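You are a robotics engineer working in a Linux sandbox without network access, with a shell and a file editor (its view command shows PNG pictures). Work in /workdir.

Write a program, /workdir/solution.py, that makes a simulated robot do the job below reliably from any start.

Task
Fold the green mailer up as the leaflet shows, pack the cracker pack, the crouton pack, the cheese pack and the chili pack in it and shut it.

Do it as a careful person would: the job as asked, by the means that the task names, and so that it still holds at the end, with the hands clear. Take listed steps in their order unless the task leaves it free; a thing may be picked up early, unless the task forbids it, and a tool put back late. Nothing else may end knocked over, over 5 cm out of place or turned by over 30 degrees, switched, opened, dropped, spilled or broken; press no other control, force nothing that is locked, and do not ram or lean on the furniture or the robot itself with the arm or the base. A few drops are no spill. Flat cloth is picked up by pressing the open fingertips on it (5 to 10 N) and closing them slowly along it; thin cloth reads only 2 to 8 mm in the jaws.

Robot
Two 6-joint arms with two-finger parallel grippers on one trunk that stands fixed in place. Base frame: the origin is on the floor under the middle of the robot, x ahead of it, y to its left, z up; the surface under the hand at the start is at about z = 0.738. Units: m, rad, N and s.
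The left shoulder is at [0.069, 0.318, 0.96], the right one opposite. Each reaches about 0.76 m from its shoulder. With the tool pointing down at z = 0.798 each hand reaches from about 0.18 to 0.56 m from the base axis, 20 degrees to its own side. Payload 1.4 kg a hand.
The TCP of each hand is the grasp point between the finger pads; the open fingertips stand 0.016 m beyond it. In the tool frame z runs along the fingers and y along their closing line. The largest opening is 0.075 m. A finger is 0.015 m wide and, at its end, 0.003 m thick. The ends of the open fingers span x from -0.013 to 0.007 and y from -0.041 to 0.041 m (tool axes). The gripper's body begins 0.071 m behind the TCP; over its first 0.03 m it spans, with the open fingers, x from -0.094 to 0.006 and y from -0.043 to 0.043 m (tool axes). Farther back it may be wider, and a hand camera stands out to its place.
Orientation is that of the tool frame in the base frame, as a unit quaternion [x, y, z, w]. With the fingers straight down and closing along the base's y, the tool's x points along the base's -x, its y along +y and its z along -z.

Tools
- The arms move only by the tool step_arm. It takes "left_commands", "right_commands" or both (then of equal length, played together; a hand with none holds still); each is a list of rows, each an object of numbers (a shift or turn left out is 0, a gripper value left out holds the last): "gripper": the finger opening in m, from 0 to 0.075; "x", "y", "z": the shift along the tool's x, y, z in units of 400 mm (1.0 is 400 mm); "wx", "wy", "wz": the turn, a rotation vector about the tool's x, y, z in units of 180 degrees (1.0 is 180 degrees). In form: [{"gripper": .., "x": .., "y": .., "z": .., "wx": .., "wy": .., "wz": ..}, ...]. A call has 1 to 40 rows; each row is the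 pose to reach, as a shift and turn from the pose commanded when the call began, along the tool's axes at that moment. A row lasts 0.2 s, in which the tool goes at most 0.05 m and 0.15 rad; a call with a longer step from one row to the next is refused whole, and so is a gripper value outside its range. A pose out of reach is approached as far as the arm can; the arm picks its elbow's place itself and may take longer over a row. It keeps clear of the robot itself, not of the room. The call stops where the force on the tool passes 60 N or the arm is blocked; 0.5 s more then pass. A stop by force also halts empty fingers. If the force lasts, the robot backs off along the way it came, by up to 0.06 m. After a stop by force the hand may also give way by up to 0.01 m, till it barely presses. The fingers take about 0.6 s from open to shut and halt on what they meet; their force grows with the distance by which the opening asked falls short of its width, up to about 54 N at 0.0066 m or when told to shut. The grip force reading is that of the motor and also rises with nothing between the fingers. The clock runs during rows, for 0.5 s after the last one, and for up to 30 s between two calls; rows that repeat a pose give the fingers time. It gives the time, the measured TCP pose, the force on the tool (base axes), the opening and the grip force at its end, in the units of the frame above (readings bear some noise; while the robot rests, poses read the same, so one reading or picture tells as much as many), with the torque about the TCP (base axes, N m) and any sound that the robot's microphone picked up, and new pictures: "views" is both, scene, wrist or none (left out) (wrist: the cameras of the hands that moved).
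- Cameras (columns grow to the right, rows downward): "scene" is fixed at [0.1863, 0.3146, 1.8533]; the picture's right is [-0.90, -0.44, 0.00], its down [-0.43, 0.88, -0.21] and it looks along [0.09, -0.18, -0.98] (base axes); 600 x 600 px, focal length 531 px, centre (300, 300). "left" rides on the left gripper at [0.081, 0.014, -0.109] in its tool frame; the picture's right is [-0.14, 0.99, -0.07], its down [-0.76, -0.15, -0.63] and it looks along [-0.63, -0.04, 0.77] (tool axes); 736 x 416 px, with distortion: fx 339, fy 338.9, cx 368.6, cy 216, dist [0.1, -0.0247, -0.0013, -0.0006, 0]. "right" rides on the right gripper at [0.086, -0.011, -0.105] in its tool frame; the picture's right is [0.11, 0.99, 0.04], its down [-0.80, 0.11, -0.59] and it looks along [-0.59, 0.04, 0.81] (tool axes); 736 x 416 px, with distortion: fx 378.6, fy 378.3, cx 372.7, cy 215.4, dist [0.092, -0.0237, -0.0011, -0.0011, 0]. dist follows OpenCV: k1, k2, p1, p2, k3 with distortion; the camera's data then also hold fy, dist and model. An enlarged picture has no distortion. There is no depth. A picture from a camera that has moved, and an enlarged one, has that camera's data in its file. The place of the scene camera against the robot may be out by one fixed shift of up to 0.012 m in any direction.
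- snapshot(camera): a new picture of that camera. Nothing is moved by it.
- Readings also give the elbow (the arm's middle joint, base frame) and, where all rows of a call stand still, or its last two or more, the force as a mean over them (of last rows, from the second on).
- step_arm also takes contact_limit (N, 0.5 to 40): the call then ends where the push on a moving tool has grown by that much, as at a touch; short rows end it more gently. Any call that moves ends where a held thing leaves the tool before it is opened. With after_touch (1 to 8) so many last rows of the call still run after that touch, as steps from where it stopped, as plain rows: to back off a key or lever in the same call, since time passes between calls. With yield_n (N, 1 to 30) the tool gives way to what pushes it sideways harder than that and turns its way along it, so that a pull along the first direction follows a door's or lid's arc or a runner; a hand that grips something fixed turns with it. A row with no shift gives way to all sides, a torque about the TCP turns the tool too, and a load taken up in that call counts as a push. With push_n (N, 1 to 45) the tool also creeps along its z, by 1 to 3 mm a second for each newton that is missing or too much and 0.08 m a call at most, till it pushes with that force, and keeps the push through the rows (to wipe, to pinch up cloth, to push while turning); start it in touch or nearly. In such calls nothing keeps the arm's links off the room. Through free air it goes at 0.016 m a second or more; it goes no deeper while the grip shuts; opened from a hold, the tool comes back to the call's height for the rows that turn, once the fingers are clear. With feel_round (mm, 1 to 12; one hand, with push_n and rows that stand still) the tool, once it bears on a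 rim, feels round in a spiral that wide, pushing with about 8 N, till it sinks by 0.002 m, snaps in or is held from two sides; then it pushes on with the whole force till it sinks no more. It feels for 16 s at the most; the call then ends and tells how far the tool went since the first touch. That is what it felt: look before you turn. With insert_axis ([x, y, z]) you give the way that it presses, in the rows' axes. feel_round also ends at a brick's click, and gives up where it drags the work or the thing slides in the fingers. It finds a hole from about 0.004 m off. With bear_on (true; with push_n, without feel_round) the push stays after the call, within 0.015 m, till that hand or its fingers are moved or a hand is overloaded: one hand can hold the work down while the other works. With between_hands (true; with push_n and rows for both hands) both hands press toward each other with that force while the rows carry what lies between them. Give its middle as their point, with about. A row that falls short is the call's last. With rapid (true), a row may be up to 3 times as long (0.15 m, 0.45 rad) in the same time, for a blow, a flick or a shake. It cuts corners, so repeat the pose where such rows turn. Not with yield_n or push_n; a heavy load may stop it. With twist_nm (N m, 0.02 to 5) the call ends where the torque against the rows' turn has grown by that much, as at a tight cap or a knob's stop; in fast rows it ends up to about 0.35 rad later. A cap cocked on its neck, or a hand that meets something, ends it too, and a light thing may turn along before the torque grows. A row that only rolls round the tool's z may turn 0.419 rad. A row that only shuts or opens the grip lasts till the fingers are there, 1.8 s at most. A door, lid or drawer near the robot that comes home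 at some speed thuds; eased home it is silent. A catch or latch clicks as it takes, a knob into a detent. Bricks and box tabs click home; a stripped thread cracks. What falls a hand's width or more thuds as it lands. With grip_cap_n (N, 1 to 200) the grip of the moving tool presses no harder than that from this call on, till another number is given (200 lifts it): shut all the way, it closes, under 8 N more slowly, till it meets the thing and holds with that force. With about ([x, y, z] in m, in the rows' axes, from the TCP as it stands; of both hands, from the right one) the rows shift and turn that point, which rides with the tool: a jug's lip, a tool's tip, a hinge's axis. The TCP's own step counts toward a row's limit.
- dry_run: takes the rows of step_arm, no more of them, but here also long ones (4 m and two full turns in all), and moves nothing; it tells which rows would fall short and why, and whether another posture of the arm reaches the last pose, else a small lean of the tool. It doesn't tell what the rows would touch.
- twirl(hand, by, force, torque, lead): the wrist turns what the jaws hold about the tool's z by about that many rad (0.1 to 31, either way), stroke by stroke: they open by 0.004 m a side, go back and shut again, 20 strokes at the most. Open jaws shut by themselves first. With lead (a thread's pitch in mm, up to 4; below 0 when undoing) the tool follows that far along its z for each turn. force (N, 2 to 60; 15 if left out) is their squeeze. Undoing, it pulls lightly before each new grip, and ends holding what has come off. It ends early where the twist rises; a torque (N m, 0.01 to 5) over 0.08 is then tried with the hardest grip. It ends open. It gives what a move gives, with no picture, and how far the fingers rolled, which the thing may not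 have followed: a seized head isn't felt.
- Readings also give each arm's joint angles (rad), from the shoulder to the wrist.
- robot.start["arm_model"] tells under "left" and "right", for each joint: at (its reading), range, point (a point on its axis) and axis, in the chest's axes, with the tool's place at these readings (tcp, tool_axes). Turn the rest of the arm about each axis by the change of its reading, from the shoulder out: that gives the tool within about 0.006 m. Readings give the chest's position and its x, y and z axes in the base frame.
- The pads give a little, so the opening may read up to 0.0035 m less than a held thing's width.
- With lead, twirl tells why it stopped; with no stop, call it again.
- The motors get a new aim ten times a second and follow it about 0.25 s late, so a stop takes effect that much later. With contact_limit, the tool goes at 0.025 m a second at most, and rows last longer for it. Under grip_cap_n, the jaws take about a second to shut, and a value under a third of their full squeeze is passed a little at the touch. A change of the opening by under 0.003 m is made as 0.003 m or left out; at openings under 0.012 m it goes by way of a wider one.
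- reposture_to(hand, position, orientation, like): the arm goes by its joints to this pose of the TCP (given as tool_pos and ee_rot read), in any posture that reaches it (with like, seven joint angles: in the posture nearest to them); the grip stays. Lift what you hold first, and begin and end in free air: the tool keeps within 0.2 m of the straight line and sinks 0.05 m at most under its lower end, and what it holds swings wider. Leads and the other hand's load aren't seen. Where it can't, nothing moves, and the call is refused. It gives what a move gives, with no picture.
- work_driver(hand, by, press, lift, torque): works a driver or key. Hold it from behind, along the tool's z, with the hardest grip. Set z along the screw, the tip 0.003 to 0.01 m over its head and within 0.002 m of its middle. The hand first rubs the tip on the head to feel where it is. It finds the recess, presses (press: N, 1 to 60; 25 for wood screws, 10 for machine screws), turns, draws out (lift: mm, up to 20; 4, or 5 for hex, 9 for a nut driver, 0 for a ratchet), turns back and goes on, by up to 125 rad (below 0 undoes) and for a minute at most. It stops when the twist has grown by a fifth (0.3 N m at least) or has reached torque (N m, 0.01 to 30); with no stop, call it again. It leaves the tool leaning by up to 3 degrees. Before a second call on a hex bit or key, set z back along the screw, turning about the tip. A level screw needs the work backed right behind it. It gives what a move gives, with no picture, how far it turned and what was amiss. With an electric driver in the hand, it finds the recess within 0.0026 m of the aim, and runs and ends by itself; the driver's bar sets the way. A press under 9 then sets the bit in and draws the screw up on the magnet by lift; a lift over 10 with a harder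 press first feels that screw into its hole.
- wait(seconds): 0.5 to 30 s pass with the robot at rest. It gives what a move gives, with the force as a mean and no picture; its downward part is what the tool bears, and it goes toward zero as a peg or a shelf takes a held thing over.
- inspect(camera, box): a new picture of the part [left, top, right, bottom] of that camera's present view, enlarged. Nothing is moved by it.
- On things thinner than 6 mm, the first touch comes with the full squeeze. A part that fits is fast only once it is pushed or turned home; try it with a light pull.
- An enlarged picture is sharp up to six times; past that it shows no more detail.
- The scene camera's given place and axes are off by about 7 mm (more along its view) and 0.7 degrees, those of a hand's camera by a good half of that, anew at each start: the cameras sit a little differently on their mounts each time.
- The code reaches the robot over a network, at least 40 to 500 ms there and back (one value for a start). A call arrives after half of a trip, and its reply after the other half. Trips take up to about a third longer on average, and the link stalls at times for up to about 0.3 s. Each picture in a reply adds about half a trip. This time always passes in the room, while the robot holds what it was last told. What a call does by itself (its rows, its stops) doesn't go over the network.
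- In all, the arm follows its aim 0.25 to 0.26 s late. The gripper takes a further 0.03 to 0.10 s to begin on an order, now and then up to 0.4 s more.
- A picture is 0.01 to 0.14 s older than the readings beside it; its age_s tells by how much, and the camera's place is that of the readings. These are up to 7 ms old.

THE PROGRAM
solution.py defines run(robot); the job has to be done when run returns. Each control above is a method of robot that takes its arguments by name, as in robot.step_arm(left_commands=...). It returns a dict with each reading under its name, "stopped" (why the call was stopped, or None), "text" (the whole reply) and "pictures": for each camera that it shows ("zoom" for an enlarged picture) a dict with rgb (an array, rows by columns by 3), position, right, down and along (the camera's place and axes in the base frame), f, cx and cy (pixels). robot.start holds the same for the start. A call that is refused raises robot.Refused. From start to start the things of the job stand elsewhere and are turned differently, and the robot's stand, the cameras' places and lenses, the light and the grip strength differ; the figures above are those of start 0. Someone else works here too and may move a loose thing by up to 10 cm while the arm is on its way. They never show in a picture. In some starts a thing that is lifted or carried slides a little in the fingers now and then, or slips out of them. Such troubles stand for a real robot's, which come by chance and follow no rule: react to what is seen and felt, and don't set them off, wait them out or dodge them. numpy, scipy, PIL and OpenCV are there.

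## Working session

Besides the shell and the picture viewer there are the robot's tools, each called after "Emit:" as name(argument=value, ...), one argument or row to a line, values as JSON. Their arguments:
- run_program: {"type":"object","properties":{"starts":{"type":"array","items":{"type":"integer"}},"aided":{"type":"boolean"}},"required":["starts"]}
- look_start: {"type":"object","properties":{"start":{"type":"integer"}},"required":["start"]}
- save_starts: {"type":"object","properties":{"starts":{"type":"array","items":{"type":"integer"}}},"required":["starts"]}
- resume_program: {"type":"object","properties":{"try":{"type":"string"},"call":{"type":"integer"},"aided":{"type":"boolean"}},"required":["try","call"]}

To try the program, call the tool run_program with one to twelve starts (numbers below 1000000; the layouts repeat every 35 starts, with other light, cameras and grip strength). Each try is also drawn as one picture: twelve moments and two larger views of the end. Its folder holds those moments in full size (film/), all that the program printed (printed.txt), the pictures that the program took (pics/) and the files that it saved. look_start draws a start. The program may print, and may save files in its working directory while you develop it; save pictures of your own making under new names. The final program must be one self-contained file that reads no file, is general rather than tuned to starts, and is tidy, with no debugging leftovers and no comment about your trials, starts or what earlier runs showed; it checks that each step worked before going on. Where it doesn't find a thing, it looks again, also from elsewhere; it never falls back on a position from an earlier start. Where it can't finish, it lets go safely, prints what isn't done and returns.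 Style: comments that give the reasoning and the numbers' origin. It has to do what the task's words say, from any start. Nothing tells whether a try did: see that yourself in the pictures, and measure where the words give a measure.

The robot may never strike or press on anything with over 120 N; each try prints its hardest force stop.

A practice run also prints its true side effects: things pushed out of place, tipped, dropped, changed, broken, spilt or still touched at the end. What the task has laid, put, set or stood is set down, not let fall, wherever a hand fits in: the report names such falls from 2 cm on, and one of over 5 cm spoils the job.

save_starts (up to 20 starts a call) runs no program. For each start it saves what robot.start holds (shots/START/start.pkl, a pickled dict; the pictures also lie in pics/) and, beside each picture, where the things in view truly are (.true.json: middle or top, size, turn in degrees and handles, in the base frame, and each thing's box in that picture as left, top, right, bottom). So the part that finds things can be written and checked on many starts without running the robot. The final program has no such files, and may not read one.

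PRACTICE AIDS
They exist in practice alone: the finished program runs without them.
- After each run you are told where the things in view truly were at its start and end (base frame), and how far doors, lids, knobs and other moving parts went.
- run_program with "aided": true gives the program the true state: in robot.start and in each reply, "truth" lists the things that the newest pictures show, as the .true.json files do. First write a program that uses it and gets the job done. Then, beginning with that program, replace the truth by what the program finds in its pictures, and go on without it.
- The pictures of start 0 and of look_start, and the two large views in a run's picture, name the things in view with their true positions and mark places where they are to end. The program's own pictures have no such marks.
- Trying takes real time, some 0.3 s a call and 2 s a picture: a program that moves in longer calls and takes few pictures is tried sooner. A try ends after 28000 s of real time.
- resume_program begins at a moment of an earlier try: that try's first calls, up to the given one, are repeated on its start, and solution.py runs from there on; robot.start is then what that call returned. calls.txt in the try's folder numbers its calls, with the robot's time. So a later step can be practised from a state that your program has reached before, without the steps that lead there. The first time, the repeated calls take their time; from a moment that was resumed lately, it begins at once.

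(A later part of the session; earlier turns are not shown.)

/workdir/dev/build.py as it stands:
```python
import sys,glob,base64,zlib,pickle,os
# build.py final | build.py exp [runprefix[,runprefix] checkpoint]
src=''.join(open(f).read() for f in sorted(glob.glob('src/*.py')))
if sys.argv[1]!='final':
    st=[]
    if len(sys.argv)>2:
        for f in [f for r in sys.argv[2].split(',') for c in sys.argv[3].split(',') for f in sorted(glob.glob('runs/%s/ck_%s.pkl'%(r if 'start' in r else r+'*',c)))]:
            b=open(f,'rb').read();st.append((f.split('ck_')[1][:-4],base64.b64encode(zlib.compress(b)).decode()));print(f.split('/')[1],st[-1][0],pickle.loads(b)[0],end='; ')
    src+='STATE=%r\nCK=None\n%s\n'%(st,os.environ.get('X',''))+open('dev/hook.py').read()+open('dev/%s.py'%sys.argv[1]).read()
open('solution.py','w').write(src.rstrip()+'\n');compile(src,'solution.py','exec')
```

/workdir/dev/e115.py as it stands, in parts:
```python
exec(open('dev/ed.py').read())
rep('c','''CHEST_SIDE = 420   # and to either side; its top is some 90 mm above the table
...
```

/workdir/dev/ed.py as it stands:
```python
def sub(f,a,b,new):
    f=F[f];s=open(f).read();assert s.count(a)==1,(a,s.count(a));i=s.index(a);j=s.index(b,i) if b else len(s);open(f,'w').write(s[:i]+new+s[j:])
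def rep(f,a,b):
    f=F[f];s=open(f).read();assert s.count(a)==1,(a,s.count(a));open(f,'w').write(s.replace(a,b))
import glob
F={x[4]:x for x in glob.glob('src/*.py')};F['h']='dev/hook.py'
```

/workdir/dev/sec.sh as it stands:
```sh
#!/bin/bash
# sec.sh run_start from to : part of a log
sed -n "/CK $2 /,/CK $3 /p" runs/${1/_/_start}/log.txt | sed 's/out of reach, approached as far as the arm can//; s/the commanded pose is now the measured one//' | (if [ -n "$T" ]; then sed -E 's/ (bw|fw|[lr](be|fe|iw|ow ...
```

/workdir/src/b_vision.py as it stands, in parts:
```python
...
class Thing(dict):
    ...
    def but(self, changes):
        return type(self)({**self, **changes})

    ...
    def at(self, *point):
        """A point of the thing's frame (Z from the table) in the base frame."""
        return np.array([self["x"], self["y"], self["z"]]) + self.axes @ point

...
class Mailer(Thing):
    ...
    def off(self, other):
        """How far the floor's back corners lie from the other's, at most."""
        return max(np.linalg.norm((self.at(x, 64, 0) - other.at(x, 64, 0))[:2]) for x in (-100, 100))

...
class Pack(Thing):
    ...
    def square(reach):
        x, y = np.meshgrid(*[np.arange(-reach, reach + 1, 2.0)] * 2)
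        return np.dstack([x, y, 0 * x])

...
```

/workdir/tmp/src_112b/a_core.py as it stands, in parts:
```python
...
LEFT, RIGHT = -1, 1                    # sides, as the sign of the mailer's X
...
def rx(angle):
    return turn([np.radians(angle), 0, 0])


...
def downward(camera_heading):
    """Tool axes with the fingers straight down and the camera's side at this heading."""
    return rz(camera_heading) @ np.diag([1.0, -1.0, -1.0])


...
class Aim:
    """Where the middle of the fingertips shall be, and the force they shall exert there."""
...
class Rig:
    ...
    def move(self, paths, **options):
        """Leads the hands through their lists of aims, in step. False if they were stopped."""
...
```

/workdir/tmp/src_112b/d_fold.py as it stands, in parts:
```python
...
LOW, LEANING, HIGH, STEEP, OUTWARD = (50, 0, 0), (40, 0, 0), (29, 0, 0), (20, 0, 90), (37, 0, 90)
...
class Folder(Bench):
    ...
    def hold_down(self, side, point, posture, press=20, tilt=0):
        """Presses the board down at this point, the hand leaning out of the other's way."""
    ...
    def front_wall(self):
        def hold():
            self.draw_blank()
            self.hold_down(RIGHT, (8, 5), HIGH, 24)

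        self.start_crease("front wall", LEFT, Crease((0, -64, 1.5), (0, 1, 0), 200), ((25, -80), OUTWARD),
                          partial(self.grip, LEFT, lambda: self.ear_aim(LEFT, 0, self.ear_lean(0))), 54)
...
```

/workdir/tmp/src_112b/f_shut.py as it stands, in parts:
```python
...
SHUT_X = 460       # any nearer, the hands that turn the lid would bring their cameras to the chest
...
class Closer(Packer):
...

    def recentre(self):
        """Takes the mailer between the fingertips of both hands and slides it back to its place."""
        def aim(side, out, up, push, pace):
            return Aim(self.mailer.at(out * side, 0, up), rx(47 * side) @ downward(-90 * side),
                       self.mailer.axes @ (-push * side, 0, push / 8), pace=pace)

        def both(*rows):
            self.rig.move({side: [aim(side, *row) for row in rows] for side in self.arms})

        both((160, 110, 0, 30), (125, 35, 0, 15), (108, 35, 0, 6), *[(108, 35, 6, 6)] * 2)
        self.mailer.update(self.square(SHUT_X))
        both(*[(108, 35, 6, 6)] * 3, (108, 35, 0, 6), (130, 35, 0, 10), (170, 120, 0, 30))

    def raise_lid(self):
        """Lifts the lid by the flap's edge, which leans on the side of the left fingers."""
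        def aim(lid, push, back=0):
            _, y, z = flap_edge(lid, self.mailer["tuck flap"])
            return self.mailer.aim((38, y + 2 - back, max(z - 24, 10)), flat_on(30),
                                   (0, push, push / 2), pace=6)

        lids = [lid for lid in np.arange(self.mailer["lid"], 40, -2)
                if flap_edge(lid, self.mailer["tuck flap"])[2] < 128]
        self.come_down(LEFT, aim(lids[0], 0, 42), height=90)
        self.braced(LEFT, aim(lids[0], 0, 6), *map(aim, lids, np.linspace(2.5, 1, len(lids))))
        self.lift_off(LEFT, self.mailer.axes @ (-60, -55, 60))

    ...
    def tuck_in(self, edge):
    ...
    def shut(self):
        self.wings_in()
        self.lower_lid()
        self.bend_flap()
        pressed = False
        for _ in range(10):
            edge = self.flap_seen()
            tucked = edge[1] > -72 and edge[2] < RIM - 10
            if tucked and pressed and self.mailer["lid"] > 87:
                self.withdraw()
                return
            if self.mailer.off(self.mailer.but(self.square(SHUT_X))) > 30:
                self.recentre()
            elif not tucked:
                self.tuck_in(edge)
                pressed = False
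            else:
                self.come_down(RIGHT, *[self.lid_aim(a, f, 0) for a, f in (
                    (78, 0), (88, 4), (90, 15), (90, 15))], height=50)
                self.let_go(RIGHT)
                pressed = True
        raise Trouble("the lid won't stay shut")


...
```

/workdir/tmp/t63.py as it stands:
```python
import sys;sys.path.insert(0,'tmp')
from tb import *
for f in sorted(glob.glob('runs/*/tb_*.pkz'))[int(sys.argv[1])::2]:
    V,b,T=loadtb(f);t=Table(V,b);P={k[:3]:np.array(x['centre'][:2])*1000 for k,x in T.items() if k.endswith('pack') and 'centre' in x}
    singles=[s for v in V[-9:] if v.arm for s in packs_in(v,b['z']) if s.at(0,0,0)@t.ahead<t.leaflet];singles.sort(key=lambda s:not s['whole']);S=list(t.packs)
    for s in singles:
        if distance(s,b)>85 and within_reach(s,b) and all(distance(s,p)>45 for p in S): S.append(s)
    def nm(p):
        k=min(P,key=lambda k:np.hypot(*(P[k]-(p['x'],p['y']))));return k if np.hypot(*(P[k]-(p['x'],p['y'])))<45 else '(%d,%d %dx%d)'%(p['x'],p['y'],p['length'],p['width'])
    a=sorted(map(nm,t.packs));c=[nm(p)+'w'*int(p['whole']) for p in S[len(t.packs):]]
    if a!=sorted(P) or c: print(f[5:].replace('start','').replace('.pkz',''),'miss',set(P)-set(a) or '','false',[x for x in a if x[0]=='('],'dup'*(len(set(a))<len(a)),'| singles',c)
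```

```bash
cd /workdir && python3 - <<'E'
exec(open('dev/ed.py').read())
sub('f','    def recentre(self):','    def raise_lid(self):','''    def recentre(self):
        """Slides the mailer back to its place with the fingertips of both hands. These slip along
        its walls, so they push on its front corners if it is too near, and else on its sides."""
        def aim(side, x, y, z, push, pace):
            return Aim(self.mailer.at(x * side, y, z), rx(47 * side) @ downward(-90 * side),
                       self.mailer.axes @ (-push * side, 0, push / 8), pace=pace)

        def both(*rows):
            self.rig.move({side: [aim(side, *row) for row in rows] for side in self.arms})

        if self.mailer["x"] < SHUT_X - 20:
            way = [(160, -90, 110, 0, 30), (130, -90, 25, 0, 15), (94, -84, 25, 0, 10), (94, -66, 25, 0, 6)]
            place = dict(x=SHUT_X)
        else:
            way = [(165, 0, 115, 0, 30), (128, 0, 35, 0, 12), (108, 0, 35, 0, 6), (108, 0, 35, 6, 6)]
            place = dict(y=0)
        both(*way, way[-1])
        self.mailer.update(place, yaw=-90)
        both(way[-1], way[-1], *way[::-1])

''')
rep('f','''            if self.mailer.off(self.mailer.but(self.square(SHUT_X))) > 30:
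                self.recentre()
''','''            astray = self.mailer.off(self.mailer.but(dict(y=0, yaw=-90))), SHUT_X - self.mailer["x"]
            if max(astray) > 20 and slides < 3 and not tucked:
                self.recentre()
                slides += 1
''')
rep('f','''                self.tuck_in(edge)
                pressed = False
''','''                self.tuck_in(edge)
                pressed, slides = False, 0
''')
rep('f','''        pressed = False
        for _ in range(10):
''','''        pressed, slides = False, 0
        for _ in range(14):
''')
rep('d','''            self.hold_down(RIGHT, (8, 5), HIGH, 24)

''','''            self.hold_down(RIGHT, (8, 5), HIGH, next(presses, 34))

        presses = iter((24, 30))        # harder each time that the blank has slid
''')
E
T=1 V='jaws|set_down|^REAL' W=190 bash dev/sec.sh 112_96 beR end | tail -12;  T=1 V='jaws|set_down|^REAL' W=190 bash dev/sec.sh 112_92 laid end | tail -8
```

```text
   > 402 left hand : row 1 (row 1: the arm would meet the robot's body; short by 0.016 m and 
   > REFUSED 403 reposture_to it found no way there; nothing moved
   > 404 left hand : row 1 (row 1: the arm would meet the robot's body; short by 0.003 m and 
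   > REFUSED 405 reposture_to it found no way there; nothing moved
   > 407 left hand : row 1 (row 1: the arm would meet the robot's body; short by 0.003 m and 
   > REFUSED 408 reposture_to it found no way there; nothing moved
   > 409 left hand : row 1 (row 1: the arm would meet the robot's body; short by 0.009 m and 
   > REFUSED 410 reposture_to it found no way there; nothing moved
 #410 fold_over:24 l tip[-35 -92 52] off[-2 6 1] w75 F[1.4 -0.9 -3.1] d(-1 -1 -0)
LOOK 0.3s #413 t=632 est(320.6 -8.5 -86.0) d(-0.6 0.5 -0.6 -0.0) tilt0 
TROUBLE the front wall won't stay folded
real 1085 cpu 55 MB 336
   > LIMIT 361 left 0 [-32.9  81.7  11.9  82.6  15.3   3.6] go
 #361 fold_over:33 l tip[-64 76 16] off[0 -10 -5] w0 F[-1.3 1.1 6.1] d(-1 -0 -1)
   > LIMIT 362 left 0 [-31.9  80.4  11.9  84.2  15.3   4.7] go
 #362 fold_over:34 l tip[-135 65 63] off[6 -21 -15] w0 F[-2.1 -0.8 12.8] d(-1 -0 -1)
 #363 fold:8 l tip[-57 -89 223] off[-1 1 0] w75 F[0. 0.3 -1.1] d(-1 -0 -1)
LOOK 0.7s #366 t=683 est(338.1 -1.2 -126.4) d(-0.1 0.2 2.0 -0.6) tilt0 
TROUBLE the left back ear won't stay folded
real 1203 cpu 57 MB 331
```

```bash
cd /workdir && cat dev/full.py; python3 dev/build.py full 112_start99 packed; awk 'length>108' src/*.py
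```

```text
def main(job):
    if not DRY: trace(job,globals().get('ZOOMS',()))
    init=Table.__init__;k=[0]
    def TB(self,views,blank):
        k[0]+=1
        open('tb_%d.pkz'%k[0],'wb').write(zlib.compress(pickle.dumps(dict(blank=dict(blank),T=dict(PX.T),views=[dict(lens=x.lens,position=x.position,axes=x.axes,arm=bool(x.arm),free=np.uint8(x.free),rgb=cv2.imencode('.png',x.rgb)[1]) for x in views]))))
        init(self,views,blank);log('TABLE',[np.array([p[k] for k in('x','y','yaw','length','width')]).round() for p in self.packs])
    if not DRY: Table.__init__=TB
    S=[('survey',job.survey),('laid',job.lay_out),('beL',partial(job.back_ear,LEFT)),('beR',partial(job.back_ear,RIGHT)),('fw',job.front_wall)]
    S+=[(n+'LR'[s>0],partial(f,s)) for n,f in(('fe',job.front_ear),('ls',job.lift_side)) for s in(LEFT,RIGHT)]
    S+=[('lw',job.left_wall),('tray',job.right_wall),('packed',job.pack_up),('shut',job.shut)]
    first=[n for n,_ in S].index(CK)+1 if CK else 0
    for n,f in S[first:]:
        t=time.time();f();check(job,n);log('REAL',n,round(time.time()-t))
        if n=='survey': tablemap(job,job.workplace())
        if n=='packed': packs(job)
        if n in(globals().get('LAST'),globals().get('LASTS',{}).get(CK)): break
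SEQ={'lid':[46,66,90,90],'tuck flap':[30,90,90]}
112_start99 packed 856; 
```

```bash
cd /workdir && (OMP_NUM_THREADS=1 python3 tmp/t63.py 0 > tmp/a0.txt & OMP_NUM_THREADS=1 python3 tmp/t63.py 1 > tmp/a1.txt; wait); sort tmp/a0.txt tmp/a1.txt | cut -c1-170; python3 dev/build.py full
```

```text
100_109/tb_1 miss  false ['(445,575 60x50)', '(519,622 107x71)']  | singles ['(109,545 79x34)']
100_117/tb_1 miss  false []  | singles ['(206,-317 80x35)w']
100_122/tb_1 miss  false ['(475,605 115x41)']  | singles []
100_123/tb_1 miss  false ['(160,717 45x30)', '(175,660 50x30)']  | singles []
105_113/tb_1 miss  false ['(272,761 86x33)']  | singles []
105_118/tb_1 miss  false []  | singles ['(115,537 73x34)w', '(177,128 81x32)']
105_121/tb_1 miss  false []  | singles ['(502,277 58x30)w']
105_141/tb_1 miss  false []  | singles ['(569,325 68x54)w']
105_142/tb_1 miss  false ['(795,-405 80x60)']  | singles []
105_146/tb_1 miss  false ['(495,570 50x30)']  | singles []
108_140/tb_1 miss  false []  | singles ['(551,277 72x34)w']
108_157/tb_1 miss  false []  | singles ['(125,536 75x35)']
110_22/tb_1 miss  false ['(192,700 110x55)']  | singles []
110_56/tb_1 miss  false ['(400,537 95x40)']  | singles []
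110_57/tb_1 miss {'cra'} false ['(167,650 50x25)']  | singles ['cra']
110_58/tb_1 miss {'chi'} false []  | singles ['chiw']
110_58/tb_2 miss {'chi'} false []  | singles ['chiw']
110_58/tb_3 miss {'chi'} false []  | singles ['chiw']
110_58/tb_4 miss {'chi'} false []  | singles ['chiw']
110_62/tb_1 miss  false []  | singles ['(187,-97 58x31)w']
110_63/tb_1 miss  false []  | singles ['(490,313 67x36)']
110_64/tb_2 miss  false ['(672,-395 55x40)']  | singles []
110_64/tb_3 miss {'cra'} false ['(675,-397 50x35)']  | singles ['craw']
110_64/tb_4 miss  false ['(672,-395 55x40)']  | singles []
112_57/tb_1 miss {'cra'} false ['(162,652 69x24)']  | singles ['cra']
112_58/tb_1 miss {'chi'} false []  | singles ['chiw']
112_58/tb_2 miss {'chi'} false []  | singles ['chiw']
112_64/tb_1 miss {'cra'} false []  | singles ['craw']
112_90/tb_1 miss  false ['(217,415 118x45)']  | singles []
112_91/tb_1 miss  false ['(392,557 111x82)']  | singles []
112_92/tb_1 miss  false ['(155,700 60x30)']  | singles ['(150,-139 51x41)w']
112_93/tb_1 miss {'chi'} false ['(396,528 105x63)', '(518,556 88x60)', '(537,665 73x26)', '(743,267 86x46)', '(760,444 83x36)', '(837,277 55x35)']  | singles ['chiw']
112_95/tb_1 miss  false ['(228,777 120x69)']  | singles []
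```

```bash
cd /workdir && grep TABLE runs/112_start9[0-5]/log.txt | cut -c1-420 | sed 's/array//g'
```

```text
runs/112_start90/log.txt:TABLE [([218., 415., 109., 119.,  45.]), ([305., 392.,  79.,  85.,  60.]), ([ 292., -258.,  117.,   65.,   45.]), ([ 375., -340.,   90.,   60.,   50.]), ([394., 433.,  83., 105.,  63.])]
runs/112_start91/log.txt:TABLE [([393., 558.,  94., 112.,  82.]), ([619., 405., 174.,  81.,  58.]), ([472., 402., 108.,  79.,  65.]), ([ 500., -244.,  101.,   76.,   65.]), ([ 432., -320.,  180.,   65.,   60.])]
runs/112_start92/log.txt:TABLE [([152., 700.,  90.,  60.,  25.]), ([ 96., 526., 153.,  74.,  47.]), ([446., 410.,  74.,  94.,  60.]), ([170., 352.,  90.,  45.,  30.]), ([ 342., -156.,  166.,   64.,   47.]), ([ 515., -198.,   90.,   65.,   60.])]
runs/112_start93/log.txt:TABLE [([538., 665.,  63.,  74.,  27.]), ([518., 556., 108.,  89.,  60.]), ([397., 528.,  81., 105.,  63.]), ([761., 445.,  83.,  84.,  37.]), ([838., 278., 180.,  55.,  35.]), ([743., 267.,  48.,  86.,  47.]), ([ 291., -241.,  135.,   60.,   42.]), ([ 653., -248.,   45.,   99.,   85.]), ([336., 379.,  43., 155.,  65.])]
runs/112_start94/log.txt:TABLE [([406., 455.,  16.,  93.,  56.]), ([248., 405., 153.,  72.,  47.]), ([ 363., -217.,  141.,   63.,   41.]), ([ 609., -349.,  104.,   82.,   75.])]
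runs/112_start95/log.txt:TABLE [([229., 778.,  81., 120.,  69.]), ([360., 532., 180.,  60.,  55.]), ([551., 470., 104., 115.,  75.]), ([502., -58., 180.,  65.,  55.]), ([ 458., -197.,  121.,   85.,   69.])]
```

Emit:
run_program(
  starts=[64,92,96,99,98,125,126,127,128,131,134,180],
  aided=true,
)

```text
start 64: the program ran to its end; ended at 952 s after 450 calls; force stops 0; side effects: tb box front is still touched; picture: runs/113_start64/film.png
truly, at the start (base frame, m): green mailer middle [0.533, 0.031, 0.742], turned 56.0 degrees; cracker pack middle [0.389, 0.439, 0.749], turned 42.0 degrees; green mailer inside top [0.53, 0.034, 0.743], turned 56.0 degrees; crouton pack middle [0.521, 0.481, 0.749], turned -28.0 degrees; cheese pack middle [0.684, -0.099, 0.748], turned -176.0 degrees; chili pack middle [0.641, -0.298, 0.748], turned -63.0 degrees; green mailer tuck flap middle [0.302, 0.19, 0.742], turned to -0.0 degrees (shut 90.0, open 0.0); green mailer lid middle [0.377, 0.139, 0.742], turned to -0.0 degrees (shut 90.0, open 0.0); green mailer left lid wing middle [0.311, 0.044, 0.742], turned to 0.0 degrees (shut 90.0, open 0.0); green mailer right lid wing middle [0.441, 0.235, 0.742], turned to 0.0 degrees (shut 90.0, open 0.0); green mailer back wall middle [0.454, 0.085, 0.742], turned to -0.0 degrees (shut 90.0, open 0.0); green mailer left back ear middle [0.383, -0.021, 0.742], turned to 0.0 degrees (shut 90.0, open 0.0); green mailer right back ear middle [0.528, 0.191, 0.742], turned to 0.0 degrees (shut 90.0, open 0.0); green mailer left outer wall middle [0.457, -0.08, 0.742], turned to 0.0 degrees (shut 90.0, open 0.0); green mailer left inner wall middle [0.418, -0.137, 0.742], turned to 0.0 degrees (shut 90.0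, open 0.0); green mailer left wall top middle [0.437, -0.109, 0.742], turned to 0.0 degrees (shut 90.0, open 0.0)
truly, at the end (base frame, m): green mailer middle [0.468, 0.004, 0.743], turned -91.0 degrees; cracker pack middle [0.414, 0.477, 0.749], turned 29.0 degrees; green mailer inside top [0.472, 0.004, 0.744], turned -91.0 degrees; crouton pack middle [0.521, 0.481, 0.749], turned -28.0 degrees; cheese pack middle [0.555, -0.382, 0.748], turned 171.0 degrees; green mailer front wall middle [0.372, 0.005, 0.742], turned to 0.7 degrees (shut 90.0, open 0.0); green mailer right front ear middle [0.372, -0.124, 0.742], turned to 0.0 degrees (shut 90.0, open 0.0); green mailer right outer wall middle [0.466, -0.131, 0.743], turned to 0.3 degrees (shut 90.0, open 0.0); green mailer right wall top middle [0.466, -0.166, 0.743], turned to -0.0 degrees (shut 90.0, open 0.0); green mailer left front ear middle [0.375, 0.133, 0.742], turned to 0.0 degrees (shut 90.0, open 0.0); green mailer back wall middle [0.563, 0.003, 0.743], turned to -0.7 degrees (shut 90.0, open 0.0); green mailer right back ear middle [0.561, -0.096, 0.772], turned to 91.7 degrees (shut 90.0, open 0.0); green mailer right inner wall middle [0.466, -0.2, 0.743], turned to -0.0 degrees (shut 90.0, open 0.0); green mailer left outer wall middle [0.469, 0.139, 0.743], turned to 0.3 degrees (shut 90.0, open 0.0); green mailer left wall top middle [0.469, 0.174, 0.743], turned to 0.0 degrees (shut 90.0, open 0.0); green mailer left back ear middle [0.563, 0.114, 0.77], turned to 66.8 degrees (shut 90.0, open 0.0)
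truly, parts that move: green mailer tuck flap turns from 90 (shut) to 0 (open) degrees: -0 at the start, -0 to -0 on the way, 0 at the end; green mailer lid turns from 90 (shut) to 0 (open) degrees: -0 at the start, -0.3 to 0.4 on the way, 0 at the end; green mailer left lid wing turns from 90 (shut) to 0 (open) degrees: 0 at the start, 0 to 0.2 on the way, 0.1 at the end; green mailer right lid wing turns from 90 (shut) to 0 (open) degrees: 0 at the start, 0 to 0 on the way, 0 at the end; green mailer back wall turns from 90 (shut) to 0 (open) degrees: -0 at the start, -0.7 to -0 on the way, -0.7 at the end; green mailer left back ear turns from 90 (shut) to 0 (open) degrees: 0 at the start, 0 to 160.2 on the way, 66.8 at the end; green mailer right back ear turns from 90 (shut) to 0 (open) degrees: 0 at the start, 0 to 156.5 on the way, 91.7 at the end; green mailer left outer wall turns from 90 (shut) to 0 (open) degrees: 0 at the start, 0 to 0.8 on the way, 0.3 at the end

start 92: the program ran to its end; ended at 1439 s after 818 calls; force stops 0; side effects: none; picture: runs/113_start92/film.png
truly, at the start (base frame, m): green mailer middle [0.293, 0.141, 0.751], turned -107.0 degrees; cracker pack middle [0.099, 0.518, 0.758], turned -30.0 degrees; green mailer inside top [0.297, 0.14, 0.753], turned -107.0 degrees; crouton pack middle [0.443, 0.408, 0.758], turned 74.0 degrees; cheese pack middle [0.509, -0.196, 0.758], turned 80.0 degrees; chili pack middle [0.34, -0.155, 0.758], turned 165.0 degrees; green mailer right outer wall middle [0.254, 0.012, 0.751], turned to 0.0 degrees (shut 90.0, open 0.0); green mailer right wall top middle [0.243, -0.021, 0.751], turned to 0.0 degrees (shut 90.0, open 0.0); green mailer right inner wall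 middle [0.234, -0.054, 0.751], turned to 0.0 degrees (shut 90.0, open 0.0); green mailer right back ear middle [0.346, -0.009, 0.751], turned to 0.0 degrees (shut 90.0, open 0.0); green mailer right front ear middle [0.165, 0.046, 0.751], turned to -0.0 degrees (shut 90.0, open 0.0); green mailer back wall middle [0.385, 0.114, 0.751], turned to -0.0 degrees (shut 90.0, open 0.0); green mailer right lid wing middle [0.442, -0.025, 0.751], turned to 0.0 degrees (shut 90.0, open 0.0); green mailer front wall middle [0.202, 0.169, 0.751], turned to 0.0 degrees (shut 90.0, open 0.0); green mailer lid middle [0.474, 0.086, 0.751], turned to -0.0 degrees (shut 90.0, open 0.0); green mailer left outer wall middle [0.332, 0.271, 0.751], turned to 0.0 degrees (shut 90.0, open 0.0)
truly, at the end (base frame, m): green mailer middle [0.451, -0.009, 0.751], turned -95.0 degrees; green mailer right wall top middle [0.442, -0.109, 0.814], turned to 91.1 degrees (shut 90.0, open 0.0); green mailer left wall top middle [0.46, 0.091, 0.814], turned to 91.3 degrees (shut 90.0, open 0.0); green mailer right lid wing middle [0.443, -0.101, 0.789], turned to 89.0 degrees (shut 90.0, open 0.0); green mailer right outer wall middle [0.441, -0.112, 0.783], turned to 89.6 degrees (shut 90.0, open 0.0); green mailer right inner wall middle [0.442, -0.105, 0.783], turned to 88.2 degrees (shut 90.0, open 0.0); green mailer left lid wing middle [0.459, 0.083, 0.789], turned to 89.0 degrees (shut 90.0, open 0.0); green mailer left outer wall middle [0.46, 0.094, 0.783], turned to 89.6 degrees (shut 90.0, open 0.0); green mailer left inner wall middle [0.459, 0.087, 0.783], turned to 88.1 degrees (shut 90.0, open 0.0); green mailer front wall middle [0.387, -0.003, 0.783], turned to 89.3 degrees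 (shut 90.0, open 0.0); green mailer tuck flap middle [0.39, -0.003, 0.782], turned to 88.4 degrees (shut 90.0, open 0.0); green mailer lid middle [0.451, -0.009, 0.812], turned to 91.2 degrees (shut 90.0, open 0.0); green mailer back wall middle [0.514, -0.015, 0.783], turned to 90.9 degrees (shut 90.0, open 0.0)
truly, parts that move: green mailer right outer wall turns from 90 (shut) to 0 (open) degrees: 0 at the start, 0 to 90.4 on the way, 89.6 at the end; green mailer right wall top turns from 90 (shut) to 0 (open) degrees: 0 at the start, 0 to 99 on the way, 91.1 at the end; green mailer right inner wall turns from 90 (shut) to 0 (open) degrees: 0 at the start, 0 to 108.2 on the way, 88.2 at the end; green mailer right back ear turns from 90 (shut) to 0 (open) degrees: 0 at the start, 0 to 153.8 on the way, 89.6 at the end; green mailer right front ear turns from 90 (shut) to 0 (open) degrees: -0 at the start, -1.3 to 160.5 on the way, 89.6 at the end; green mailer back wall turns from 90 (shut) to 0 (open) degrees: -0 at the start, -0.3 to 91.3 on the way, 90.9 at the end; green mailer right lid wing turns from 90 (shut) to 0 (open) degrees: 0 at the start, -0.1 to 93.6 on the way, 89 at the end; green mailer front wall turns from 90 (shut) to 0 (open) degrees: 0 at the start, 0 to 134.9 on the way, 89.3 at the end

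start 96: the program ran to its end; ended at 1438 s after 795 calls; force stops 0; side effects: none; picture: runs/113_start96/film.png
truly, at the start (base frame, m): green mailer middle [0.296, 0.192, 0.739], turned -91.0 degrees; cracker pack middle [0.163, 0.625, 0.747], turned 72.0 degrees; green mailer inside top [0.3, 0.192, 0.74], turned -91.0 degrees; crouton pack middle [0.463, -0.198, 0.747], turned 57.0 degrees; cheese pack middle [0.337, -0.225, 0.746], turned -164.0 degrees; chili pack middle [0.473, 0.479, 0.745], turned -143.0 degrees; dome lid middle [0.226, 0.842, 0.746], turned 64.0 degrees; dome lid middle [0.35, 0.819, 0.746], turned 77.0 degrees; wooden taster spoon middle [0.13, 0.896, 0.788], turned -83.0 degrees; green mailer left inner wall middle [0.298, 0.397, 0.739], turned to 0.0 degrees (shut 90.0, open 0.0); green mailer left wall top middle [0.298, 0.362, 0.739], turned to 0.0 degrees (shut 90.0, open 0.0); green mailer left front ear middle [0.203, 0.322, 0.739], turned to -0.0 degrees (shut 90.0, open 0.0); wooden taster spoon middle [0.123, 0.949, 0.788], turned -83.0 degrees; green mailer left outer wall middle [0.297, 0.327, 0.739], turned to 0.0 degrees (shut 90.0, open 0.0); spoon holder middle [0.12, 0.975, 0.749], turned -83.0 degrees; green mailer left back ear middle [0.392, 0.32, 0.739], turned to 0.0 degrees (shut 90.0, open 0.0)
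truly, at the end (base frame, m): green mailer middle [0.462, -0.002, 0.739], turned -93.0 degrees; green mailer right wall top middle [0.456, -0.102, 0.802], turned to 93.1 degrees (shut 90.0, open 0.0); green mailer left wall top middle [0.468, 0.098, 0.802], turned to 91.2 degrees (shut 90.0, open 0.0); green mailer right lid wing middle [0.456, -0.095, 0.776], turned to 89.0 degrees (shut 90.0, open 0.0); green mailer right outer wall middle [0.455, -0.106, 0.771], turned to 89.6 degrees (shut 90.0, open 0.0); green mailer right inner wall middle [0.456, -0.099, 0.771], turned to 86.2 degrees (shut 90.0, open 0.0); green mailer left lid wing middle [0.467, 0.09, 0.776], turned to 89.0 degrees (shut 90.0, open 0.0); green mailer left outer wall middle [0.468, 0.101, 0.771], turned to 89.6 degrees (shut 90.0, open 0.0); green mailer left inner wall middle [0.467, 0.094, 0.771], turned to 88.1 degrees (shut 90.0, open 0.0); green mailer front wall middle [0.397, 0.002, 0.77], turned to 89.2 degrees (shut 90.0, open 0.0); green mailer tuck flap middle [0.4, 0.001, 0.769], turned to 88.6 degrees (shut 90.0, open 0.0); green mailer lid middle [0.462, -0.002, 0.8], turned to 91.0 degrees (shut 90.0, open 0.0); green mailer back wall middle [0.525, -0.006, 0.771], turned to 91.2 degrees (shut 90.0, open 0.0)
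truly, parts that move: green mailer left inner wall turns from 90 (shut) to 0 (open) degrees: 0 at the start, 0 to 107.9 on the way, 88.1 at the end; green mailer left wall top turns from 90 (shut) to 0 (open) degrees: 0 at the start, 0 to 99 on the way, 91.2 at the end; green mailer left front ear turns from 90 (shut) to 0 (open) degrees: -0 at the start, -1.4 to 160.1 on the way, 89.6 at the end; green mailer left outer wall turns from 90 (shut) to 0 (open) degrees: 0 at the start, 0 to 90.4 on the way, 89.6 at the end; green mailer left back ear turns from 90 (shut) to 0 (open) degrees: 0 at the start, 0 to 153.9 on the way, 89.6 at the end; green mailer front wall turns from 90 (shut) to 0 (open) degrees: 0 at the start, 0 to 134.9 on the way, 89.2 at the end; green mailer back wall turns from 90 (shut) to 0 (open) degrees: -0 at the start, -0.1 to 91.3 on the way, 91.2 at the end; green mailer left lid wing turns from 90 (shut) to 0 (open) degrees: 0 at the start, 0 to 96.5 on the way, 89 at the end

start 99: the program ran to its end; ended at 2481 s after 1052 calls; force stops 0; side effects: none; picture: runs/113_start99/film.png
truly, at the start (base frame, m): green mailer middle [0.533, 0.031, 0.742], turned 56.0 degrees; cracker pack middle [0.389, 0.439, 0.749], turned 42.0 degrees; green mailer inside top [0.53, 0.034, 0.743], turned 56.0 degrees; crouton pack middle [0.521, 0.481, 0.749], turned -28.0 degrees; cheese pack middle [0.684, -0.099, 0.748], turned -176.0 degrees; chili pack middle [0.641, -0.298, 0.748], turned -63.0 degrees; green mailer tuck flap middle [0.302, 0.19, 0.742], turned to -0.0 degrees (shut 90.0, open 0.0); green mailer lid middle [0.377, 0.139, 0.742], turned to -0.0 degrees (shut 90.0, open 0.0); green mailer right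 lid wing middle [0.441, 0.235, 0.742], turned to 0.0 degrees (shut 90.0, open 0.0); green mailer left lid wing middle [0.311, 0.044, 0.742], turned to 0.0 degrees (shut 90.0, open 0.0); green mailer back wall middle [0.454, 0.085, 0.742], turned to -0.0 degrees (shut 90.0, open 0.0); green mailer right back ear middle [0.528, 0.191, 0.742], turned to 0.0 degrees (shut 90.0, open 0.0); green mailer left back ear middle [0.383, -0.021, 0.742], turned to 0.0 degrees (shut 90.0, open 0.0); green mailer left inner wall middle [0.418, -0.137, 0.742], turned to 0.0 degrees (shut 90.0, open 0.0); green mailer right outer wall middle [0.61, 0.143, 0.742], turned to 0.0 degrees (shut 90.0, open 0.0); green mailer right wall top middle [0.629, 0.171, 0.742], turned to 0.0 degrees (shut 90.0, open 0.0)
truly, at the end (base frame, m): green mailer middle [0.707, 0.022, 0.742], turned -147.0 degrees; cracker pack middle [0.772, 0.02, 0.752], turned -147.0 degrees; crouton pack middle [0.682, -0.035, 0.752], turned -143.0 degrees; green mailer tuck flap middle [0.666, 0.084, 0.871], turned to 0.5 degrees (shut 90.0, open 0.0); green mailer front wall middle [0.672, 0.075, 0.773], turned to 90.5 degrees (shut 90.0, open 0.0); green mailer right wall top middle [0.622, -0.033, 0.805], turned to 93.2 degrees (shut 90.0, open 0.0); green mailer right outer wall middle [0.62, -0.035, 0.773], turned to 89.6 degrees (shut 90.0, open 0.0); green mailer right lid wing middle [0.626, -0.025, 0.811], turned to 88.3 degrees (shut 90.0, open 0.0); green mailer right inner wall middle [0.625, -0.031, 0.773], turned to 86.3 degrees (shut 90.0, open 0.0); green mailer lid middle [0.71, 0.016, 0.832], turned to 62.9 degrees (shut 90.0, open 0.0); green mailer back wall middle [0.741, -0.032, 0.773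], turned to 91.2 degrees (shut 90.0, open 0.0); green mailer left lid wing middle [0.782, 0.076, 0.811], turned to 88.4 degrees (shut 90.0, open 0.0); green mailer left wall top middle [0.791, 0.076, 0.805], turned to 90.5 degrees (shut 90.0, open 0.0); green mailer left outer wall middle [0.794, 0.078, 0.773], turned to 89.6 degrees (shut 90.0, open 0.0); leaflet middle [0.904, 0.237, 0.873], turned -84.0 degrees
truly, parts that move: green mailer tuck flap turns from 90 (shut) to 0 (open) degrees: -0 at the start, -9.7 to 11.1 on the way, 0.5 at the end; green mailer lid turns from 90 (shut) to 0 (open) degrees: -0 at the start, -3 to 91.5 on the way, 62.9 at the end; green mailer right lid wing turns from 90 (shut) to 0 (open) degrees: 0 at the start, 0 to 95.2 on the way, 88.3 at the end; green mailer left lid wing turns from 90 (shut) to 0 (open) degrees: 0 at the start, -0.3 to 95 on the way, 88.4 at the end; green mailer back wall turns from 90 (shut) to 0 (open) degrees: -0 at the start, -0.6 to 91.2 on the way, 91.2 at the end; green mailer right back ear turns from 90 (shut) to 0 (open) degrees: 0 at the start, 0 to 160.2 on the way, 89.6 at the end; green mailer left back ear turns from 90 (shut) to 0 (open) degrees: 0 at the start, 0 to 163.1 on the way, 89.6 at the end; green mailer left inner wall turns from 90 (shut) to 0 (open) degrees: 0 at the start, -1.5 to 107.3 on the way, 88.8 at the end

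start 98: the program ran to its end; ended at 1515 s after 782 calls; force stops 0; side effects: none; picture: runs/113_start98/film.png
truly, at the start (base frame, m): green mailer middle [0.335, 0.081, 0.745], turned -145.0 degrees; cracker pack middle [0.326, 0.416, 0.753], turned -64.0 degrees; green mailer inside top [0.338, 0.077, 0.747], turned -145.0 degrees; crouton pack middle [0.285, -0.388, 0.753], turned 36.0 degrees; cheese pack middle [0.29, -0.255, 0.752], turned 175.0 degrees; chili pack middle [0.42, 0.345, 0.752], turned -137.0 degrees; green mailer right lid wing middle [0.35, -0.142, 0.745], turned to 0.0 degrees (shut 90.0, open 0.0); green mailer right back ear middle [0.284, -0.07, 0.745], turned to 0.0 degrees (shut 90.0, open 0.0); green mailer lid middle [0.444, -0.075, 0.745], turned to 0.0 degrees (shut 90.0, open 0.0); green mailer back wall middle [0.39, 0.002, 0.745], turned to -0.0 degrees (shut 90.0, open 0.0); green mailer right outer wall middle [0.225, 0.003, 0.745], turned to -0.0 degrees (shut 90.0, open 0.0); green mailer right wall top middle [0.196, -0.017, 0.745], turned to 0.0 degrees (shut 90.0, open 0.0); green mailer front wall middle [0.281, 0.159, 0.745], turned to 0.0 degrees (shut 90.0, open 0.0); green mailer right inner wall middle [0.168, -0.036, 0.745], turned to 0.0 degrees (shut 90.0, open 0.0); green mailer tuck flap middle [0.495, -0.149, 0.745], turned to -0.0 degrees (shut 90.0, open 0.0); green mailer left front ear middle [0.387, 0.231, 0.745], turned to -0.0 degrees (shut 90.0, open 0.0)
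truly, at the end (base frame, m): green mailer middle [0.449, -0.009, 0.745], turned -96.0 degrees; green mailer right wall top middle [0.438, -0.108, 0.808], turned to 91.5 degrees (shut 90.0, open 0.0); green mailer left wall top middle [0.459, 0.091, 0.808], turned to 91.1 degrees (shut 90.0, open 0.0); green mailer right lid wing middle [0.439, -0.1, 0.782], turned to 89.0 degrees (shut 90.0, open 0.0); green mailer right outer wall middle [0.437, -0.111, 0.777], turned to 89.6 degrees (shut 90.0, open 0.0); green mailer right inner wall middle [0.438, -0.104, 0.777], turned to 87.9 degrees (shut 90.0, open 0.0); green mailer left lid wing middle [0.459, 0.083, 0.782], turned to 89.0 degrees (shut 90.0, open 0.0); green mailer left outer wall middle [0.46, 0.094, 0.777], turned to 89.6 degrees (shut 90.0, open 0.0); green mailer left inner wall middle [0.459, 0.087, 0.777], turned to 88.2 degrees (shut 90.0, open 0.0); green mailer front wall middle [0.385, -0.002, 0.776], turned to 89.3 degrees (shut 90.0, open 0.0); green mailer tuck flap middle [0.388, -0.002, 0.775], turned to 88.4 degrees (shut 90.0, open 0.0); green mailer lid middle [0.449, -0.009, 0.806], turned to 91.1 degrees (shut 90.0, open 0.0); green mailer back wall middle [0.512, -0.015, 0.777], turned to 91.0 degrees (shut 90.0, open 0.0)
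truly, parts that move: green mailer right lid wing turns from 90 (shut) to 0 (open) degrees: 0 at the start, 0 to 94.8 on the way, 89 at the end; green mailer right back ear turns from 90 (shut) to 0 (open) degrees: 0 at the start, 0 to 154 on the way, 89.6 at the end; green mailer lid turns from 90 (shut) to 0 (open) degrees: 0 at the start, -2.5 to 91.2 on the way, 91.1 at the end; green mailer back wall turns from 90 (shut) to 0 (open) degrees: -0 at the start, -0.2 to 91.3 on the way, 91 at the end; green mailer right outer wall turns from 90 (shut) to 0 (open) degrees: -0 at the start, -0.1 to 90.4 on the way, 89.6 at the end; green mailer right wall top turns from 90 (shut) to 0 (open) degrees: 0 at the start, 0 to 98.9 on the way, 91.5 at the end; green mailer front wall turns from 90 (shut) to 0 (open) degrees: 0 at the start, 0 to 136.2 on the way, 89.3 at the end; green mailer right inner wall turns from 90 (shut) to 0 (open) degrees: 0 at the start, 0 to 111 on the way, 87.9 at the end

start 125: the program ran to its end; ended at 1581 s after 796 calls; force stops 0; side effects: none; picture: runs/113_start125/film.png
truly, at the start (base frame, m): green mailer middle [0.321, 0.07, 0.749], turned -97.0 degrees; cracker pack middle [0.39, 0.424, 0.757], turned 80.0 degrees; green mailer inside top [0.325, 0.069, 0.75], turned -97.0 degrees; crouton pack middle [0.303, 0.39, 0.757], turned 79.0 degrees; cheese pack middle [0.289, -0.258, 0.756], turned 118.0 degrees; chili pack middle [0.375, -0.338, 0.755], turned -100.0 degrees; green mailer left wall top middle [0.343, 0.238, 0.749], turned to 0.0 degrees (shut 90.0, open 0.0); green mailer left inner wall middle [0.347, 0.272, 0.749], turned to 0.0 degrees (shut 90.0, open 0.0); green mailer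 left outer wall middle [0.338, 0.204, 0.749], turned to 0.0 degrees (shut 90.0, open 0.0); green mailer left front ear middle [0.244, 0.21, 0.749], turned to -0.0 degrees (shut 90.0, open 0.0); green mailer right wall top middle [0.299, -0.099, 0.749], turned to 0.0 degrees (shut 90.0, open 0.0); green mailer right outer wall middle [0.304, -0.064, 0.749], turned to 0.0 degrees (shut 90.0, open 0.0); green mailer right inner wall middle [0.295, -0.133, 0.749], turned to 0.0 degrees (shut 90.0, open 0.0); green mailer right front ear middle [0.211, -0.046, 0.749], turned to -0.0 degrees (shut 90.0, open 0.0); green mailer left back ear middle [0.431, 0.185, 0.749], turned to 0.0 degrees (shut 90.0, open 0.0); green mailer right back ear middle [0.398, -0.07, 0.749], turned to 0.0 degrees (shut 90.0, open 0.0)
truly, at the end (base frame, m): green mailer middle [0.454, -0.005, 0.749], turned -92.0 degrees; green mailer right wall top middle [0.451, -0.106, 0.812], turned to 93.0 degrees (shut 90.0, open 0.0); green mailer left wall top middle [0.457, 0.095, 0.812], turned to 90.2 degrees (shut 90.0, open 0.0); green mailer right lid wing middle [0.451, -0.098, 0.786], turned to 89.0 degrees (shut 90.0, open 0.0); green mailer right outer wall middle [0.451, -0.109, 0.781], turned to 89.6 degrees (shut 90.0, open 0.0); green mailer right inner wall middle [0.451, -0.102, 0.78], turned to 86.3 degrees (shut 90.0, open 0.0); green mailer left lid wing middle [0.456, 0.087, 0.786], turned to 89.0 degrees (shut 90.0, open 0.0); green mailer left outer wall middle [0.457, 0.098, 0.781], turned to 89.6 degrees (shut 90.0, open 0.0); green mailer left inner wall middle [0.456, 0.091, 0.781], turned to 89.1 degrees (shut 90.0, open 0.0); green mailer front wall middle [0.389, -0.004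, 0.78], turned to 89.2 degrees (shut 90.0, open 0.0); green mailer tuck flap middle [0.392, -0.004, 0.779], turned to 88.6 degrees (shut 90.0, open 0.0); green mailer lid middle [0.454, -0.005, 0.809], turned to 91.0 degrees (shut 90.0, open 0.0); green mailer back wall middle [0.517, -0.007, 0.78], turned to 91.1 degrees (shut 90.0, open 0.0)
truly, parts that move: green mailer left wall top turns from 90 (shut) to 0 (open) degrees: 0 at the start, 0 to 99 on the way, 90.2 at the end; green mailer left inner wall turns from 90 (shut) to 0 (open) degrees: 0 at the start, 0 to 110.3 on the way, 89.1 at the end; green mailer left outer wall turns from 90 (shut) to 0 (open) degrees: 0 at the start, 0 to 90.4 on the way, 89.6 at the end; green mailer left front ear turns from 90 (shut) to 0 (open) degrees: -0 at the start, -2.2 to 162.4 on the way, 89.6 at the end; green mailer right wall top turns from 90 (shut) to 0 (open) degrees: 0 at the start, 0 to 99 on the way, 93 at the end; green mailer right outer wall turns from 90 (shut) to 0 (open) degrees: 0 at the start, 0 to 90.4 on the way, 89.6 at the end; green mailer right inner wall turns from 90 (shut) to 0 (open) degrees: 0 at the start, 0 to 110.3 on the way, 86.3 at the end; green mailer right front ear turns from 90 (shut) to 0 (open) degrees: -0 at the start, -2.2 to 160.4 on the way, 89.6 at the end

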